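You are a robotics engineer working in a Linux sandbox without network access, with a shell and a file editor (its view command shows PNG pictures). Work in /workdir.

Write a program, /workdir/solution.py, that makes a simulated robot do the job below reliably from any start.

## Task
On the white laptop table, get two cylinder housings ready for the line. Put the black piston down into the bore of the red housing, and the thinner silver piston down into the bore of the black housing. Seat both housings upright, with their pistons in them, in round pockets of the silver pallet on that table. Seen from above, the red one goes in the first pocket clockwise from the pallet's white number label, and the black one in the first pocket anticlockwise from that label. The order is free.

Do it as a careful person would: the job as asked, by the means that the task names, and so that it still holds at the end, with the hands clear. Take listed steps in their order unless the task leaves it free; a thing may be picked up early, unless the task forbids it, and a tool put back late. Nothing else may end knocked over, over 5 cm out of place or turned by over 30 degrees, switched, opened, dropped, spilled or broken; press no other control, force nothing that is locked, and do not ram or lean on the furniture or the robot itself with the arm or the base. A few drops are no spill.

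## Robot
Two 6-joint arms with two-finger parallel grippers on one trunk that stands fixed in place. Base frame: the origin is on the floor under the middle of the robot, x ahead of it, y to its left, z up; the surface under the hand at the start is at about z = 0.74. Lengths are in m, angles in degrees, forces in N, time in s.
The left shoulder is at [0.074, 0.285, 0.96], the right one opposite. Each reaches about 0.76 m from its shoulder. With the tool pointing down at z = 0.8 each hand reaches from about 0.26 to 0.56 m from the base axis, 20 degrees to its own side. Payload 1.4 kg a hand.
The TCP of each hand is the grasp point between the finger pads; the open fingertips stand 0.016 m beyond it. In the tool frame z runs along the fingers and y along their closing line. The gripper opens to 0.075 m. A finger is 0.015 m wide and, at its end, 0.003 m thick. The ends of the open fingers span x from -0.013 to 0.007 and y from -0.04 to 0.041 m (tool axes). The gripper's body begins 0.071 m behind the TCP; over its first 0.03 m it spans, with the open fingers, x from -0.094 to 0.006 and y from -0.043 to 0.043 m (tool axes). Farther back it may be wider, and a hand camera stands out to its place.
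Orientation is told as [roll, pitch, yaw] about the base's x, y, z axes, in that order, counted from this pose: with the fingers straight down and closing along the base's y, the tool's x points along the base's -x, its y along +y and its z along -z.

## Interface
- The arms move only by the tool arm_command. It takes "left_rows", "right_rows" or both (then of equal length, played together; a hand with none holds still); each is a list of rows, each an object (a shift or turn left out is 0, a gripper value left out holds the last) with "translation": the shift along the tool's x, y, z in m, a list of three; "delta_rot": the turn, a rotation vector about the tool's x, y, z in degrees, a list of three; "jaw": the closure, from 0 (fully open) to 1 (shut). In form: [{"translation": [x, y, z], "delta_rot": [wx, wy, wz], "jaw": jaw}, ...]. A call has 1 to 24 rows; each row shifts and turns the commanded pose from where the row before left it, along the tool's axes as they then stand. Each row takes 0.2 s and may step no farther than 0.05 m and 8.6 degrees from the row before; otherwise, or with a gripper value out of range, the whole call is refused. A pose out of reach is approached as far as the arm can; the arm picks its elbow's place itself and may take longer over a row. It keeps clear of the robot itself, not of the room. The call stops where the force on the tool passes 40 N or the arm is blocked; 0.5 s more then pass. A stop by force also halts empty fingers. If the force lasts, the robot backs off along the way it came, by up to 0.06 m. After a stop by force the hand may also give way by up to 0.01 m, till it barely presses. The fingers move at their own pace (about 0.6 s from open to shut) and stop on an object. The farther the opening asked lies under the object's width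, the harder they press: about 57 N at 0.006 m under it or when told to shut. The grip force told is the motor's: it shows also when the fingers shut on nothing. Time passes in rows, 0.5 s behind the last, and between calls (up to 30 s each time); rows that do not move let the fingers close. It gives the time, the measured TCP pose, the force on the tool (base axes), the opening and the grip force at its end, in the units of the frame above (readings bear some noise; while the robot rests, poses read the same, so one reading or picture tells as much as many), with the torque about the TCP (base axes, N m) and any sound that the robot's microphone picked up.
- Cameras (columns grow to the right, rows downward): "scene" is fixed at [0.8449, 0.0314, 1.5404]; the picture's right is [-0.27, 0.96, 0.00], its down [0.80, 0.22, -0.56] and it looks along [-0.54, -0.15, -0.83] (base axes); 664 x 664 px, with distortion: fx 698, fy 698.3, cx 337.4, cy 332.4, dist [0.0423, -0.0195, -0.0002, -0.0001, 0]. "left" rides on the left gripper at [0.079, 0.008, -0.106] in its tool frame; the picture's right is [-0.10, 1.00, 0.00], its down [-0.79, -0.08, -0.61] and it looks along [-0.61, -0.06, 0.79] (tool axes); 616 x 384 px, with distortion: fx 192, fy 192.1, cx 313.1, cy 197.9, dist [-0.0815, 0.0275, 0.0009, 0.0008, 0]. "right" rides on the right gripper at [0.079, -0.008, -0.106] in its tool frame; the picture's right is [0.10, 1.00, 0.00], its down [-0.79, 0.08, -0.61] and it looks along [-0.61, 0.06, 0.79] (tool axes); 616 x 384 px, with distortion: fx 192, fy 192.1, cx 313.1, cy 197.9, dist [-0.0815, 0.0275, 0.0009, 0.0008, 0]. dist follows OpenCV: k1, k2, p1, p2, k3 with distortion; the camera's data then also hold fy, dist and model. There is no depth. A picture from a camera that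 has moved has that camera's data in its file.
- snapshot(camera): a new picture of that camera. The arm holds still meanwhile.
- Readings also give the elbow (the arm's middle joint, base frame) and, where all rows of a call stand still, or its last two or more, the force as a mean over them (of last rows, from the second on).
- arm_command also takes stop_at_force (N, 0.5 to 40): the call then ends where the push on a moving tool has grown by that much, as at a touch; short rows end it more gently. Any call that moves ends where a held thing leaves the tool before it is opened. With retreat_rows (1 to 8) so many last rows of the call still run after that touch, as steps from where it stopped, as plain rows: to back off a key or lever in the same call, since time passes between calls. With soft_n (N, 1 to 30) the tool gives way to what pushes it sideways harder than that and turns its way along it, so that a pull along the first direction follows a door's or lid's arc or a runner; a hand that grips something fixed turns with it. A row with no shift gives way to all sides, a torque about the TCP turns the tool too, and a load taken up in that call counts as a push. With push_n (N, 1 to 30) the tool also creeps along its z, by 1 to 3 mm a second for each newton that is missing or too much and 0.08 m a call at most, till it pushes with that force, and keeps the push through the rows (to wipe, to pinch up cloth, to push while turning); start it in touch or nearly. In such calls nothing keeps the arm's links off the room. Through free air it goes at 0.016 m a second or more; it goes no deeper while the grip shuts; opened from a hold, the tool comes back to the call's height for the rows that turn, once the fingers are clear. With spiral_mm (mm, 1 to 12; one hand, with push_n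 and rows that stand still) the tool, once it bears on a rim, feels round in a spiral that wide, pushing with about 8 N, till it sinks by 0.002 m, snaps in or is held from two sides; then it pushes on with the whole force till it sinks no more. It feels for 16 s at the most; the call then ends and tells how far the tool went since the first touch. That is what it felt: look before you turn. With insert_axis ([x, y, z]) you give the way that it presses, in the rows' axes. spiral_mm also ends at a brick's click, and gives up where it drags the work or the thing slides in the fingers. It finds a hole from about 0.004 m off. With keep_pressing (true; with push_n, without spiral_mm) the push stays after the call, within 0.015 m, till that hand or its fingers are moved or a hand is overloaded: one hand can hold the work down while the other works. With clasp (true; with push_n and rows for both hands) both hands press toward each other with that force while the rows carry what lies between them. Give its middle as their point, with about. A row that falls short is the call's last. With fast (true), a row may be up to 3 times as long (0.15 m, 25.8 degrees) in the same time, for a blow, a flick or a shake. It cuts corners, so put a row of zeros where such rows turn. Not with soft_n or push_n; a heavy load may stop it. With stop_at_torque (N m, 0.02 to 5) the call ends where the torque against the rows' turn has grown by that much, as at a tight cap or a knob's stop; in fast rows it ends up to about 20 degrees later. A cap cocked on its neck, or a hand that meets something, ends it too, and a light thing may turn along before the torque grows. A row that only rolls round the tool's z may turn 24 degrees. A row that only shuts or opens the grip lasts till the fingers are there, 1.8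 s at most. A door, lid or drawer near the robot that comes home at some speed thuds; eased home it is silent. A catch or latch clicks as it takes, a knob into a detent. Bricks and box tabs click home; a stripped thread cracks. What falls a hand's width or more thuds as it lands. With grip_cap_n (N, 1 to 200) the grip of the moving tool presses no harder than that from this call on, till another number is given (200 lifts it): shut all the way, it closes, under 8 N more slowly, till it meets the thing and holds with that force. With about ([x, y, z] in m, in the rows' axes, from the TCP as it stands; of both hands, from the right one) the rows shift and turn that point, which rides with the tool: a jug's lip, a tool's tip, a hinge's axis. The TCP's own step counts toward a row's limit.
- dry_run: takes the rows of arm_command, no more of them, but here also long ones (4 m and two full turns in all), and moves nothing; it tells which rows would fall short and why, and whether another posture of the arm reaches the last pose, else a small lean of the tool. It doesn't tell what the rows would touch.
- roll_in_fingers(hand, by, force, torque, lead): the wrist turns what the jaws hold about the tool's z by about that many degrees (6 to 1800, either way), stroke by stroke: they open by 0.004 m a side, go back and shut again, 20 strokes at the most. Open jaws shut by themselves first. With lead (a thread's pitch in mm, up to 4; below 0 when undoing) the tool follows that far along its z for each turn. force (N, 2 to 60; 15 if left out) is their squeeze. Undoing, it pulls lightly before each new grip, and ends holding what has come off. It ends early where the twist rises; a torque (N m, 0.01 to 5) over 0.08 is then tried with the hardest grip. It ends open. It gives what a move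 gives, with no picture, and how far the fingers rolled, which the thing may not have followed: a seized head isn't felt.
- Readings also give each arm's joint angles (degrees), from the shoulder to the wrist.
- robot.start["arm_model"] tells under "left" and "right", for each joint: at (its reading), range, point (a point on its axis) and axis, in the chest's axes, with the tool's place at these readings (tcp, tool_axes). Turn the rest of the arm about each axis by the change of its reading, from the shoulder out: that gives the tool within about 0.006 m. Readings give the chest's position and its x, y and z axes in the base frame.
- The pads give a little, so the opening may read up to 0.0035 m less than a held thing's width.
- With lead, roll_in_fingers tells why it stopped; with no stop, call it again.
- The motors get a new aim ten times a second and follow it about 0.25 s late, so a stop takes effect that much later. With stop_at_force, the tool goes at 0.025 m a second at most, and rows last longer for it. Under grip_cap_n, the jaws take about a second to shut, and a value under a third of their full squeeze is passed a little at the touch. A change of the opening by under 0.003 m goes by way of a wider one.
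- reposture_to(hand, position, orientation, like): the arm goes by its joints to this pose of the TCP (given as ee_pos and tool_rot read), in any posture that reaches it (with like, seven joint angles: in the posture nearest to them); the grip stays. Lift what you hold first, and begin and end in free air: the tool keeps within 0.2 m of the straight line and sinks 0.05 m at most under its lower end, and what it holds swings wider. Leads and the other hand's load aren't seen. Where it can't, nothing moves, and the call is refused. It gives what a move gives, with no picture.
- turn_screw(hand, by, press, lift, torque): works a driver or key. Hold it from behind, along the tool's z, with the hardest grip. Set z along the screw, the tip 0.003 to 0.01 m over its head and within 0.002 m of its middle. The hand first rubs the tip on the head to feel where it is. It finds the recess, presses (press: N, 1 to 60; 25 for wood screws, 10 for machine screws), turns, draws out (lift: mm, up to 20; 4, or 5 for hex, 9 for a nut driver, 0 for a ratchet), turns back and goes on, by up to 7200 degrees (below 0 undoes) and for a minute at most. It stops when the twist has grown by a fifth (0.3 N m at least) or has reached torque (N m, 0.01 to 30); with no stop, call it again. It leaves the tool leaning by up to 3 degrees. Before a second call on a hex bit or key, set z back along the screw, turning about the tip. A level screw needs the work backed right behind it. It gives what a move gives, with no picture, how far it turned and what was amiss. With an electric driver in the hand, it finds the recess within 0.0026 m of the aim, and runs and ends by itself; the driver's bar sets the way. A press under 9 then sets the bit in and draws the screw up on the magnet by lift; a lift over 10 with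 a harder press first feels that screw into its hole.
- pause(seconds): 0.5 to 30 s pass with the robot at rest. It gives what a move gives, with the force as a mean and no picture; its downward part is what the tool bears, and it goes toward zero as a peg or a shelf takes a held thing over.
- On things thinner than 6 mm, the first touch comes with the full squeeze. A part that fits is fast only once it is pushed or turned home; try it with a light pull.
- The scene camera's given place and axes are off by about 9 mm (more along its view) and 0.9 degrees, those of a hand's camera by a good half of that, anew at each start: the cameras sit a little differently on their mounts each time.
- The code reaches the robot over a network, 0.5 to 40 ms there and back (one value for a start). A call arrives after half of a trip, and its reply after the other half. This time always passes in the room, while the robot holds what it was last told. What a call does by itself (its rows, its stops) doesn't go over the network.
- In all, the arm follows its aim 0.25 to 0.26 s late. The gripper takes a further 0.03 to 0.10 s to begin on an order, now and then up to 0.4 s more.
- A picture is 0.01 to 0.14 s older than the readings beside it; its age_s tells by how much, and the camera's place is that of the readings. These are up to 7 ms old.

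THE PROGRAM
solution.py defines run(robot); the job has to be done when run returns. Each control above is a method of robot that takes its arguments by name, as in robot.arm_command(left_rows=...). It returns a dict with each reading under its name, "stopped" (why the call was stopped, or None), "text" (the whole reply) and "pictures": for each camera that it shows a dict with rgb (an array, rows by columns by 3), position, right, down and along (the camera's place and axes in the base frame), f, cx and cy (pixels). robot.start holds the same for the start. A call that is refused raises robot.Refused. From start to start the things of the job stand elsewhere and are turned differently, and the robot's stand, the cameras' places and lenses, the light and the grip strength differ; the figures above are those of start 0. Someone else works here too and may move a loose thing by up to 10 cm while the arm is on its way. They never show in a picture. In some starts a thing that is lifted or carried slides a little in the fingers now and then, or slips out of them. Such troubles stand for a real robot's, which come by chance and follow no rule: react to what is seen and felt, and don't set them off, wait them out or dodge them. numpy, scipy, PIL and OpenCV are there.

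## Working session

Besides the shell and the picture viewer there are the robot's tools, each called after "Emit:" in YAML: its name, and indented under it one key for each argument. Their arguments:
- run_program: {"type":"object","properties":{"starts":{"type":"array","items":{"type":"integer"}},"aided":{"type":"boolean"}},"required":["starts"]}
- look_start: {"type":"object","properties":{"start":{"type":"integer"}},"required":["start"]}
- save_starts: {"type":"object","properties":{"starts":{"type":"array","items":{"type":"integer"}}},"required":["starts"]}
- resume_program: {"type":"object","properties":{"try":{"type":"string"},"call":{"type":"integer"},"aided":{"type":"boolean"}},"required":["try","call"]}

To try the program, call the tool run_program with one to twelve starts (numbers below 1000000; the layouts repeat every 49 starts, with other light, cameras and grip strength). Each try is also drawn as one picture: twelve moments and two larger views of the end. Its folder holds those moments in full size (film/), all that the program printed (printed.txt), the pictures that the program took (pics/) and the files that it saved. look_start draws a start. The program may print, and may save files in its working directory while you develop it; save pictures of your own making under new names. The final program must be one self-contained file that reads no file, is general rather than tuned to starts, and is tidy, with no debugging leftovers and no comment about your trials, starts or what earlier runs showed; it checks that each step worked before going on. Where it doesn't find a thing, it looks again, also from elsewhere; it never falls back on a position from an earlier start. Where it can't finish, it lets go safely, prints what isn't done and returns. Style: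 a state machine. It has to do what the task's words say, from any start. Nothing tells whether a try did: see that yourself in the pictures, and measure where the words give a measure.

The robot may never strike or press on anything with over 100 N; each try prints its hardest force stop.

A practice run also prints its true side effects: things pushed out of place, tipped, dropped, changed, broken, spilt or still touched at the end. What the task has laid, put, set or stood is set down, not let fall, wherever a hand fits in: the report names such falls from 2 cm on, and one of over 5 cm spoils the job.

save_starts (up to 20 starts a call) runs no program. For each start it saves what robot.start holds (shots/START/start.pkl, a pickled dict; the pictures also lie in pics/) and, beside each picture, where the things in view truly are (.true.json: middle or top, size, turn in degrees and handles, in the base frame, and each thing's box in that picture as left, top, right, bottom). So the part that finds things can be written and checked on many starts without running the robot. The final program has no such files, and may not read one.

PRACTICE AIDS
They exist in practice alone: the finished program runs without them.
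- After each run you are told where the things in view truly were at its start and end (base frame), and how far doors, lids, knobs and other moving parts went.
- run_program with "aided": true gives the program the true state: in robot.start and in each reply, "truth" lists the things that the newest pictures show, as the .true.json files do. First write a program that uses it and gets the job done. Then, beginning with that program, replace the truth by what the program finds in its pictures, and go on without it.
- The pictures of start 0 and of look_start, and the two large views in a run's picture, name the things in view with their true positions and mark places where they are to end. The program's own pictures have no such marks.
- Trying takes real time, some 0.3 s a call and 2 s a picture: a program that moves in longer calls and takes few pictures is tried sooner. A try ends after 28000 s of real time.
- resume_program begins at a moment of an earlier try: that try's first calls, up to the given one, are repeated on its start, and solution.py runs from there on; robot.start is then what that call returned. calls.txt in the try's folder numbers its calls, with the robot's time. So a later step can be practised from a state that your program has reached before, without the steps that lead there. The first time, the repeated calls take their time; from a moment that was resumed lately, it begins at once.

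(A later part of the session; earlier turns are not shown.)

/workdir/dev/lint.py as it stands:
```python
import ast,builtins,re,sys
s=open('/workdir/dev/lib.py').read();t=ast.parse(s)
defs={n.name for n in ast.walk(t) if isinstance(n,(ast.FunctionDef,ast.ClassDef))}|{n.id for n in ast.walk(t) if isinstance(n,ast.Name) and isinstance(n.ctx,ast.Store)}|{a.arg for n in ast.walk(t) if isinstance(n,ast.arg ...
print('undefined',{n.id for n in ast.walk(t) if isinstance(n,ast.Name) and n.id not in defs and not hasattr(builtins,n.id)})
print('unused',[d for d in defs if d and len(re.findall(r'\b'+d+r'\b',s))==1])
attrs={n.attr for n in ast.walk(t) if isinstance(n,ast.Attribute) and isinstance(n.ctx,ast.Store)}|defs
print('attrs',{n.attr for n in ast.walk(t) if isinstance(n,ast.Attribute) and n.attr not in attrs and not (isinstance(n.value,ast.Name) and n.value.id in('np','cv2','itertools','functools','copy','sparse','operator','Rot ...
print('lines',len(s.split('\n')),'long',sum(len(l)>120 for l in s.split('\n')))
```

```bash
cd /workdir; ls; cd dev; ls; wc -l src/*.py; python lint.py
```

```text
dev
pics
runs
shots
solution.py
start0
bak
brief.sh
build.py
cam.py
cells.pkl
common.py
crop.py
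d1.py
d2.py
d3.py
d4.py
d5.py
d6.py
d7.py
dbg.py
dbgf.py
ds.py
e1.py
e2.py
e3.py
e4.py
e5.py
e6.py
ed.py
f1.py
f2.py
f3.py
f4.py
f5.py
f6.py
f7.py
false0.pkl
false1.pkl
finger.npy
fingfit.pkl
fit0.py
flow.sh
force.py
force2.py
g1.py
g10.py
g11.py
g12.py
g13.py
g14.py
g15.py
g16.py
g2.py
g3.py
g4.py
g5.py
g6.py
g7.py
g8.py
g9.py
h1.py
h2.py
h3.py
h4.py
hs.py
k1.py
kin.py
l1.py
l2.py
l3.py
lay.py
lib.py
lidm.py
lint.py
lp1.py
lp2.py
lp3.py
lp4.py
mounts.pkl
moves.py
mv.py
o0.txt
o1.txt
p1.py
p2.py
p3.py
p4.py
palavg.npy
palavg.py
pl.py
plot.py
ps.py
ps2.py
ps3.py
push.py
r1.py
r2.py
r3.py
r4.py
r5.py
r6.py
reach.py
seated.pkl
seg.sh
shove.py
sim.py
slides.sh
sp0.py
sp1.py
sp2.py
sp3.py
sp4.py
sp5.py
sp6.py
sp7.py
sp8.py
sq.py
sq2.py
sq3.py
sq4.py
src
st.py
summ.py
t1.pkl
t1.py
t2.pkl
t2.py
t3.py
t4.py
t5.py
tt.py
u1.py
u2.py
u3.py
u4.py
u5.py
v1.py
v2.py
v3.py
viz.py
w1.py
w2.py
w3.py
w4.py
x1.py
x2.py
x3.py
x4.py
x5.py
x6.py
xlib.py
   113 src/00_head.py
    77 src/10_kinematics.py
   187 src/20_edges.py
   278 src/30_shapes.py
   207 src/40_arm.py
   169 src/50_find.py
   118 src/55_world.py
   336 src/60_plan.py
   178 src/65_watch.py
   491 src/70_job.py
  2154 total
undefined set()
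unused ['__str__']
attrs {'issuperset', 'reshape', 'uniform', 'sort', 'choice', 'norm', 'argmin', 'default_rng', 'Refused', 'discard', 'tolist', 'pop', 'ravel', 'solve', 'swapaxes', 'T', 'argmax', 'any', 'mean', 'LinAlgError', 'inv', 'sum', 'arm_command', 'flat', 'reposture_to', 'as_rotvec', 'append', 'max', 'items', '__name__', 'min', 'normal', 'snapshot', 'as_euler', 'astype', 'intersection', 'get', 'as_matrix', 'lstsq', 'clip', 'reduce', 'svd', 'suppress', 'add'}
lines 2173 long 35
```

```bash
cd /workdir/dev; cat src/00_head.py src/70_job.py
```

```text
"""Put two pistons into their cylinder housings and seat the housings in the pallet.

Lengths are in metres and angles in radians. Poses are 4 x 4 matrices in the base frame.
"""
import contextlib
import copy
import functools
import itertools
import operator
from collections import Counter, defaultdict
from dataclasses import dataclass, replace

import cv2
import numpy as np
from scipy import sparse
from scipy.linalg import block_diag
from scipy.sparse.csgraph import dijkstra
from scipy.spatial.transform import Rotation

DEG = np.pi / 180
MM = 0.001
X, Y, Z = np.eye(3)
TABLE_Z = 0.74


# ---------------------------------------------------------------- geometry

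def turn(vector):
    """Rotation matrix of a rotation vector, or of each of a list of them."""
    return Rotation.from_rotvec(np.array(vector, float)).as_matrix()


def turn_of(rotation):
    """Rotation vector of a rotation matrix."""
    return cv2.Rodrigues(np.ascontiguousarray(rotation))[0].ravel()


def frame(origin=(0, 0, 0), rotation=np.eye(3)):
    """A pose, or an array of them."""
    pose = np.zeros(np.broadcast_shapes(np.shape(origin)[:-1], np.shape(rotation)[:-2]) + (4, 4))
    pose[..., :3, :3], pose[..., :3, 3], pose[..., 3, 3] = rotation, origin, 1
    return pose


def inverse(pose):
    return frame(-pose[:3, 3] @ pose[:3, :3], pose[:3, :3].T)


def carry(pose, points):
    """Points given in the frame `pose`, in the frame that `pose` is given in."""
    return np.asarray(points) @ pose[:3, :3].T + pose[:3, 3]


def shifted(pose, shift):
    return frame(pose[..., :3, 3] + shift, pose[..., :3, :3])


def twisted(pose, twist):
    """The pose shifted by twist[:3] and turned about its own origin by twist[3:]."""
    return frame(pose[..., :3, 3] + twist[..., :3], turn(twist[..., 3:]) @ pose[..., :3, :3])


def twist_between(start, end):
    return np.r_[end[:3, 3] - start[:3, 3], turn_of(end[:3, :3] @ start[:3, :3].T)]


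def between(start, end, share):
    """The pose at a share of the straight way from one pose to another, or an array of such poses."""
    turning = Rotation.from_matrix(end[..., :3, :3] @ start[..., :3, :3].swapaxes(-1, -2)).as_rotvec()
    return twisted(start, share * np.concatenate([(end - start)[..., :3, 3], turning], -1))


def length(vectors):
    return np.linalg.norm(vectors, axis=-1)


def unit(vectors):
    return vectors / np.maximum(length(vectors), 1e-12)[..., None]


def heading(angle):
    return np.stack([np.cos(angle), np.sin(angle), 0 * angle], -1)


def angle_between(a, b):
    return np.arccos(np.clip(np.sum(unit(a) * unit(b), -1), -1, 1))


def bearing(vector):
    return np.arctan2(vector[..., 1], vector[..., 0])


def levelled(pose, z):
    """The level pose at height z that has this pose's place and heading."""
    return frame([*pose[:2, 3], z], turn(bearing(pose[:2, 0]) * Z))


def upright_to(axis):
    """The shortest rotation that takes z to an axis."""
    return turn(heading(bearing(axis) + 90 * DEG) * angle_between(Z, axis))


def tilt_of(pose):
    return angle_between(pose[:3, 2], Z)


def grid(*axes):
    return np.stack(np.meshgrid(*axes, indexing="ij"), -1).reshape(-1, len(axes))


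def span(half, step):
    count = int(round(half / step))
    return np.arange(-count, count + 1) * step
# ---------------------------------------------------------------- the job

JOB = (RED_HOUSING, BLACK_HOUSING, BLACK_PISTON, SILVER_PISTON)
PARKED = np.array([30, -25, 95, 70, 0, 0]) * DEG
CALIBRATION_LOOKS = ((0.27, 0, 0), (0.21, 25, 30), (0.17, 5, -20), (0.24, 35, -30), (0.2, -10, 40), (0.3, 15, 0))   # distance, lean, roll
LOOKOUTS = np.array([[110, 80], [-20, -70], [300, 40], [120, 300], [310, 260], [260, -200], [-120, 330]]) * MM      # in the cell's frame
SEEK = {FAR: 25 * MM, NEAR: 8 * MM, AT_PART: 4 * MM}                 # how far around a part is sought from each stop
HOVER = np.array([0, 20 * MM, 0])
# Where a part's foot is when it has landed well: least and most ahead, most above.
LANDED = {"housing": (-16 * MM, 0, 6.5 * MM), "piston": (-11 * MM, -1 * MM, 2.5 * MM)}
IN_BORE = -4 * MM                                                    # how far a piston's foot must sink from there
AT_FAR_WALL = {1: 2 * MM, -1: -1.5 * MM}                             # how far ahead it then reads, going out or in
INSPECTIONS = ((20, 0), (40, 0), (20, 45), (20, -45))                # lean, and bearing aside
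IN_PLANE = (SWING, WRIST_YAW, ROLL)                                  # the joints that rest during a slide
VISITS_A_PART = {"search": 24, "examine": 10, "grip": 8, "recover": 8, None: 16}
MOST_STATES = 600


class Job:
    """The state machine: each state is a method that returns the next state, or None at the end."""

    def __init__(self, robot):
        self.robot, self.world = robot, World()
        self.arms = [Arm(robot, side) for side in ("right", "left")]
        self.scene_pose = None
        self.part = self.grasp = self.hold = self.step = None
        self.visits, self.outlooks = Counter(), Counter()
        self.examined, self.confirmed, self.given_up = {}, set(), set()
        self.way_out = []
        self.margin = 20 * MM

    def run(self):
        state = self.survey
        for _ in range(MOST_STATES):
            name = state.__name__
            self.visits[name, self.part] += 1
            if self.visits[name, self.part] > VISITS_A_PART.get(name, VISITS_A_PART[None]) and self.part not in self.given_up:
                state = self.give_up
            try:
                state = state()
            except (Interrupted, np.linalg.LinAlgError) as reason:
                print(f"{name}: {reason}")
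                state = self.recover
            if state is None:
                break
        self.finish()

    # ------------------------------------------------------------ means that the states share

    @property
    def planner(self):
        return Planner(self.arm, self.world)

    @property
    def observer(self):
        return Observer(self.arm, self.world)

    @property
    def load(self):
        return np.zeros((0, 4)) if self.hold is None else load_spheres(self.part, self.hold)

    @property
    def held(self):
        return [] if self.hold is None else [(self.part, self.arm.tool @ self.hold)]

    @property
    def detour(self):
        """What it costs to set the part down for a new grip; more with each time."""
        return DETOUR_COST * (1 + self.visits["put_aside", self.part])

    @property
    def progress(self):
        """How far ahead of and above its hole the held part's foot is."""
        return self.step.progress((self.arm.tool @ self.hold)[:3, 3], self.planner.entry(self.part))

    def has_part(self):
        return -4.5 * MM < self.arm.width - self.part.grip_width < 3 * MM

    @property
    def well_known(self):
        """Whether this arm has examined the part where it now stands."""
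        return self.examined.get(self.part) is self.arm

    def go(self, goal):
        """Travel to a posture round all that is in the way; if the arm is stopped, the way out leads a little back."""
        arm = self.arm
        postures = self.planner.way(goal, self.margin if arm.calibrated else 45 * MM, self.load)
        if postures is None:
            raise Interrupted("no clear way")
        try:
            arm.travel(postures, 0.6)
        except Interrupted:
            reached = length(postures - arm.joints).argmin()
            self.way_out = [tool_pose(arm.base, posture) for posture in postures[:reached][::-1][:2]]
            raise

    def go_to_see(self, place, distance, lean, roll=0.0, side=0.0):
        """Take the hand's camera to where it sees a place; whether there is such a posture."""
        margin = self.margin if self.arm.calibrated else 45 * MM
        posture = self.planner.viewpoint(place, distance, lean, roll, side, margin, self.load)
        if posture is not None:
            self.go(posture)
        return posture is not None

    def withdraw(self):
        """Take the hand back out the way it came in."""
        while self.way_out:
            self.arm.move(self.way_out.pop(0), 0.4)

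    def back_off(self):
        """Withdraw the hand, and move it a little up, or up and in toward the shoulder, if it is more at ease there."""
        arm = self.arm
        self.withdraw()
        inward, up = np.array([(0, 0), (0, 20), (12, 20), (25, 20), (25, 0)]).T * MM
        tools = shifted(arm.tool, np.outer(up, Z) - np.outer(inward, heading(arm.joints[SWING])))
        costs = self.planner.strain(solve_joints(arm.base, tools), arm.width, (self.margin,) * 2, load=self.load)
        arm.move(tools[np.argmin(costs + 40 * inward)], in_air=False)
        arm.anchor()

    def park(self):
        self.go(parked(self.arm) + self.arm.offsets[:6])

    def scene_view(self):
        picture = self.robot.snapshot(camera="scene")["pictures"]["scene"]
        return View(picture, camera_pose(picture) if self.scene_pose is None else self.scene_pose)

    def next_outlook(self, thing, place):
        """One more view in which to seek a thing, each time from somewhere else.

        With it come the middle and half the size of the square to search, and the least merit of a find.
        """
        rounds, number = divmod(self.outlooks[thing], 3 + len(LOOKOUTS))
        self.outlooks[thing] += 1
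        if number == 2 or (number < 2 and place is None):
            self.park()
            return self.scene_view(), carry(self.world.cell, Cell.work_middle), 0.45, POSSIBLE
        if number > 2:
            place = carry(self.world.cell, [*LOOKOUTS[number - 3], 0.01])
        if number > 0:
            self.go_to_see(place, 0.22, (10 + 15 * rounds) * DEG)
        return self.arm.look().without(self.held), place, 0.14, LIKELY if rounds else SURE

    def slide_tool(self, step):
        """The tool's pose for a step of the slide, but not so deep that the fingertips enter the hole."""
        ahead, up, share = step
        deepest = max(finger_height(self.hold) - 2 * MM, 7.5 * MM)
        return self.step.tool(self.hold, self.planner.entry(self.part), (ahead, max(up, -deepest), share))

    def press(self, steps, pace):
        """Play steps of the slide; the progress that it has then made."""
        self.arm.travel([self.arm.posture(self.slide_tool(step)) for step in steps], pace, IN_PLANE, in_air=False)
        return self.progress

    def leave(self, state):
        """Lift the held part well clear of its hole before going on to a state."""
        self.arm.rise(max(30 * MM - self.progress[1], 5 * MM))
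        return state

    def let_go(self, pose, opening):
        """Open the fingers, note where the part is left and lift the hand off it."""
        for _ in range(4):
            self.arm.set_opening(opening)
            if self.arm.width > opening - 0.8 * MM or opening != RELEASE["piston"]:
                break
            self.arm.set_opening(0)         # the fingertips are in the bore and would lift the housing
            self.arm.rise(4 * MM)
        self.world.parts[self.part], self.hold = pose, None
        self.confirmed.clear()
        self.arm.rise(35 * MM)

    # ------------------------------------------------------------ the states

    def survey(self):
        """Draw both arms back, then find the furniture, the pallet and the parts in the scene camera's picture."""
        for arm in self.arms:
            arm.travel([parked(arm)], 0.8, in_air=False)
            arm.anchor()
        view = self.scene_view()
        fit = search_cell(view)
        if fit.support < 0.28:
            return self.survey
        middle = fit.pose @ frame(Cell.work_middle)
        self.world.cell = levelled(middle, TABLE_Z) @ frame(-Cell.work_middle)
        self.scene_pose = view.pose = levelled(middle, TABLE_Z) @ inverse(middle) @ view.pose
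        centre = carry(self.world.cell, Cell.work_middle)
        fit = search_pallet(view, centre, 0.4)
        if fit.support > PALLET_SUPPORT:
            self.world.move_pallet(fit.pose)
        for part in PARTS:
            discover(view, self.world, part, centre, 0.4, POSSIBLE)
        return self.choose

    def choose(self):
        """Take up the next part that can be taken: the housings first, the farther pocket before the nearer."""
        world = self.world
        if world.pallet is None:
            return self.find_pallet
        waiting = [part for part in JOB if part not in world.placed | self.given_up
                   and (part.kind == "housing" or world.housing_for[part] in world.placed)]
        waiting.sort(key=lambda part: (part.kind, -length(world.seat(part)[:2, 3] - self.arm.base[:2])))
        unchecked = [part for part in JOB[::-1] if part in world.placed - self.confirmed - self.given_up
                     and world.housing_for.get(part, part) in world.placed]
        if not waiting:
            self.part = unchecked[0] if unchecked else None
            return self.inspect if unchecked else None
        for part in waiting:
            self.part = part
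            state = self.plan_grasp() if part in world.parts else self.search
            if state:
                break
        return (state or self.search) if self.arm.calibrated else self.calibrate

    def plan_grasp(self):
        """Plan the grasp, with the other arm if that does much better; the state that follows, if there is one."""
        other, = (arm for arm in self.arms if arm is not self.arm)
        self.grasp = self.planner.grasp(self.part, self.detour, bent_too=self.well_known)
        if self.grasp.cost > 4:
            grasp = Planner(other, self.world).grasp(self.part, self.detour, bent_too=self.grasp.cost == np.inf and self.well_known)
            if grasp.cost + 2 < self.grasp.cost:
                self.park()
                self.arm, self.grasp = other, grasp
        lying = self.part.kind == "housing" and abs(self.world.parts[self.part][2, 2]) < 0.7
        end_in_doubt = lying and self.part not in self.world.ends_told and self.visits["examine", self.part] < 4
        if end_in_doubt or (self.grasp.cost > HARD_GRASP and not self.well_known):
            return self.examine
        return self.approach if np.isfinite(self.grasp.cost) else None

    def calibrate(self):
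        """Learn how the camera sits on the hand from the fingers, and the joints' offsets from views of the pallet."""
        arm, pallet, mounted, looks = self.arm, self.world.pallet, False, 0
        arm.set_opening(FULL_OPEN)
        for distance, lean, roll in CALIBRATION_LOOKS:
            if not self.go_to_see(pallet[:3, 3], distance, lean * DEG, roll * DEG):
                continue
            view = arm.look()
            mounted = mounted or arm.find_mount(view)
            fit = search_pallet(view.without(self.world.on_pallet().items()), pallet[:3, 3], 0.06)
            if mounted and fit.support > PALLET_SUPPORT:
                arm.correct(view, fit, pallet, WHOLE_POSE, PALLET_NOISE)
                looks += 1
            if looks == 3:
                arm.keep_calibration()
                return self.choose
        self.outlooks[Pallet] = 2
        return self.find_pallet

    def find_pallet(self):
        """Look once more for the pallet, which is not where it was thought to be."""
        pallet = self.world.pallet
        self.outlooks[Pallet] = max(self.outlooks[Pallet], 1)
        view, centre, half, _ = self.next_outlook(Pallet, None if pallet is None else pallet[:3, 3])
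        fit = search_pallet(view, centre, half)
        if fit.support < PALLET_SUPPORT:
            return self.find_pallet
        self.world.move_pallet(fit.pose)
        return self.choose if self.hold is None else self.carry

    def search(self):
        """Look once more for a part that is not where it was thought to be."""
        self.examined.pop(self.part, None)
        if self.outlooks[self.part] == 3 + len(LOOKOUTS):
            self.world.false_finds[self.part].clear()
        pose = self.world.parts.get(self.part)
        view, centre, half, least = self.next_outlook(self.part, None if pose is None else self.part.middle(pose))
        return self.choose if discover(view, self.world, self.part, centre, half, least) else self.search

    def missed(self):
        """Note that the part is not where it was thought to be, and draw back to search for it."""
        self.world.false_finds[self.part].append(self.part.middle(self.world.parts[self.part]))
        self.withdraw()
        return self.search

    def failed(self):
        """Note that the grasp has failed, and draw back to examine the part; if it keeps failing, it may not be the part."""
        failures = self.world.failed_grips[self.part]
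        failures.append(self.grasp.axes)
        self.withdraw()
        return self.examine if len(failures) % 4 else self.missed()

    def examine(self):
        """Look at a part that is hard to take, and at what stands round it; at a lying one, along its axis."""
        part, pose = self.part, self.world.parts[self.part]
        middle, lying = part.middle(pose), abs(pose[2, 2]) < 0.7
        along = (bearing(pose[:3, 2]) - bearing(middle - self.arm.base) + 90 * DEG) % np.pi - 90 * DEG
        lean = min(28 + 7 * self.visits["examine", part], 50) if lying else 10
        self.go_to_see(middle, 0.18, lean * DEG, side=lying * along)
        view = self.arm.look()
        if not self.observer.part(view, part, SEEK[FAR], anew=True):
            return self.missed()
        self.observer.neighbours(view, part)
        self.observer.laptop(view)
        self.examined[part] = self.arm
        return self.choose

    def approach(self):
        """Bring the open fingers round the part, looking at it again from each stop."""
        arm, part, parts = self.arm, self.part, self.world.parts
        planned = parts[part]
        self.go(arm.posture(self.grasp.tool(part, planned, FAR)))
        arm.set_opening(OPENING[part.kind])
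        for stop, half in SEEK.items():
            if stop != FAR:
                self.way_out = [self.grasp.tool(part, parts[part], earlier) for earlier in reversed(range(stop))]
                arm.move(self.grasp.tool(part, parts[part], stop))
            view = arm.look()
            seen = self.observer.part(view, part, half, stop == FAR, PLACE if self.well_known else HEIGHT)
            if seen is False and stop == FAR and not self.well_known:
                return self.missed()
            trusted = self.well_known and self.visits["examine", part] >= 3
            if not (seen or trusted or (seen is None and stop != FAR)):
                return self.failed()
            if stop == FAR:
                self.observer.neighbours(view, part)
                if not self.planner.still_suits(self.grasp, part, planned):
                    self.examined.pop(part, None)
                    return self.choose
                arm.home_in(self.grasp.tool(part, parts[part], FAR), (4 if self.well_known else 8) * MM)
        arm.home_in(self.grasp.tool(part, parts[part]), 2.5 * MM)
        return self.grip

    def grip(self):
        """Close the fingers; their opening tells whether they have the part."""
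        arm, part = self.arm, self.part
        self.examined.pop(part, None)
        arm.set_opening(0)
        if not self.has_part():
            arm.set_opening(OPENING[part.kind])
            return self.failed()
        self.hold = squared_up(part, inverse(arm.tool) @ self.world.parts.pop(part))
        self.outlooks[part] = 0
        return self.lift

    def lift(self):
        self.withdraw()
        self.hold = self.observer.hold(self.arm.look(), self.part, self.hold)
        return self.carry

    def carry(self):
        """Take the part to just over its place, if it can be slid in as it is held."""
        if not self.has_part():
            return self.recover
        self.step = self.planner.onward(self.part, self.hold, self.detour)
        if not isinstance(self.step, Slide):
            return self.put_aside
        self.go(self.arm.posture(self.slide_tool(SLIDES[self.part.kind][0] + HOVER)))
        return self.align

    def align(self):
        """Come down to the start of the slide, looking at the held part and at its hole in the same pictures."""
        arm, part, first = self.arm, self.part, SLIDES[self.part.kind][0]
        for step in (first + HOVER, first):
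            before = self.slide_tool(step)
            arm.home_in(before, 4 * MM)
            if not self.has_part():
                return self.recover
            view = arm.look()
            self.hold = self.observer.hold(view, part, self.hold)
            if not self.observer.pallet(view, self.held):
                return self.leave(self.find_pallet)
            if part.kind == "piston" and not self.observer.housing(view, self.world.housing_for[part], self.held):
                self.world.placed.discard(self.world.housing_for[part])
                return self.leave(self.put_aside)
            change = twist_between(before, self.slide_tool(step))
            if length(change[:3]) > 10 * MM or length(change[3:]) > 7 * DEG:
                return self.leave(self.carry)
        arm.home_in(self.slide_tool(first), 3 * MM)
        arm.nudge(self.hold[:3, 3], self.planner.entry(part), heading(self.step.plane + 90 * DEG))
        return self.land

    def land(self):
        """Lower the tilted part till it bears on the near rim of its hole."""
        least, most, highest = LANDED[self.part.kind]
        for deeper in (0, 3 * MM, 6 * MM):
            ahead, above = self.press([SLIDES[self.part.kind][1] - [0, deeper, 0]], 0.1)
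            if above < highest:
                return self.slide if least < ahead < most or above < highest - 3.5 * MM else self.leave(self.align)
        return self.leave(self.align)

    def slide(self):
        """Slide the part into its hole, set it straight and let go; of a piston, only if it has sunk into the bore."""
        part = self.part
        *_, middle, far_wall, home = SLIDES[part.kind]
        inside = IN_BORE + np.clip(self.progress[1], -3 * MM, 0)
        for farther in np.outer([0, 4 * MM, 8 * MM], X):
            ahead, above = self.press([far_wall + farther] if farther.any() else [middle, far_wall], 0.06)
            if above < inside or ahead > AT_FAR_WALL[np.sign(self.step.tilt)]:
                break
        lowest = min(above, self.press([home + farther], 0.2)[1])
        if not self.has_part():
            return self.recover
        if part.kind == "piston" and lowest > inside:
            return self.leave(self.align if self.visits["slide", part] % 3 else self.put_aside)
        self.let_go(self.world.seat(part), RELEASE[part.kind])
        return self.inspect

    def inspect(self):
        """Look at the part's pocket: the housing must be down in it, and the piston down in the housing."""
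        world, part = self.world, self.part
        housing = world.housing_for.get(part, part)
        world.placed.add(part)
        seating, piston_down = 0, part == housing
        for lean, side in INSPECTIONS:
            self.go_to_see(carry(world.seat(housing), 0.5 * housing.height * Z), 0.15, lean * DEG, side=side * DEG)
            view = self.arm.look()
            if not self.observer.pallet(view):
                return self.find_pallet
            score, elsewhere = self.observer.seating(view, housing)
            seating += score
            facing = right_way_up(view, housing, world.seat(housing))
            if part == housing and score > 0 and facing is not None and facing[2, 2] < 0:
                seating, elsewhere = -1, facing
            if seating > 0.25 and self.observer.housing(view, housing):
                piston_down = piston_down or self.observer.piston_seated(view, part)
                if piston_down:
                    self.confirmed |= {part, housing}
                    return self.choose
            if seating < -0.7:
                break
        astray = part if seating > 0.25 else housing
        print(f"the {astray} is not seated")
        world.placed.discard(astray)
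        if astray != part:
            world.parts.pop(part, None)
        if astray == housing and elsewhere is not None:
            world.parts[housing] = elsewhere
            return self.choose
        self.part = astray
        return self.search

    def put_aside(self):
        """Set the held part down on the table, where it can be gripped anew."""
        arm, part = self.arm, self.part
        down = self.planner.set_down(part, self.hold)
        if down is None:
            raise Interrupted("no room on the table")
        tool = down.pose @ inverse(self.hold)
        self.go(arm.posture(shifted(tool, 40 * MM * Z)))
        arm.move(shifted(tool, 20 * MM * Z))
        arm.move(shifted(tool, -5 * MM * Z), 0.12, in_air=False)
        axis = Z if tilt_of(down.pose) < 45 * DEG else down.pose[:3, 2]
        self.let_go(part.resting(part.middle(down.pose), axis, TABLE_Z), OPENING[part.kind])
        return self.choose

    def recover(self):
        """After a move that ended early: see whether the part is still held, draw back and keep farther off things."""
        arm, part = self.arm, self.part
        if self.world.cell is None:
            return self.survey
        with contextlib.suppress(Interrupted):
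            arm.anchor()
        if self.hold is not None and not self.has_part():
            print(f"the {part} has slipped out")
            place = part.middle(arm.tool @ self.hold)
            self.world.parts[part], self.hold = part.resting(place, Z, self.world.floor_at(place) or TABLE_Z), None
            self.confirmed.clear()
            self.back_off()
            return self.search
        if self.hold is None and self.way_out and part in JOB:
            arm.set_opening(OPENING[part.kind])
        self.margin = min(self.margin + 5 * MM, 35 * MM)
        self.back_off()
        return self.choose if self.hold is None else self.carry

    def give_up(self):
        """Leave the part, on the table if it is in the hand, and go on with the others."""
        self.given_up.add(self.part)
        if self.world.pallet is None or self.part is None:
            return None
        return self.choose if self.hold is None else self.put_aside

    def finish(self):
        """Let go of what is still held, draw the arm back and say what is not done."""
        for action in [self.put_aside] * (self.hold is not None) + [self.park] * (self.world.cell is not None):
            try:
                action()
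            except Interrupted as reason:
                print(f"{action.__name__}: {reason}")
        for part in JOB:
            if part not in self.world.placed:
                print(f"Not done: the {part} is not in its place.")
        if self.world.placed.issuperset(JOB):
            print("Done: both housings are in their pockets, each with its piston.")


def parked(arm):
    return PARKED * [np.sign(arm.shoulder[1]), 1, 1, 1, 1, 1]


def run(robot):
    Job(robot).run()
```

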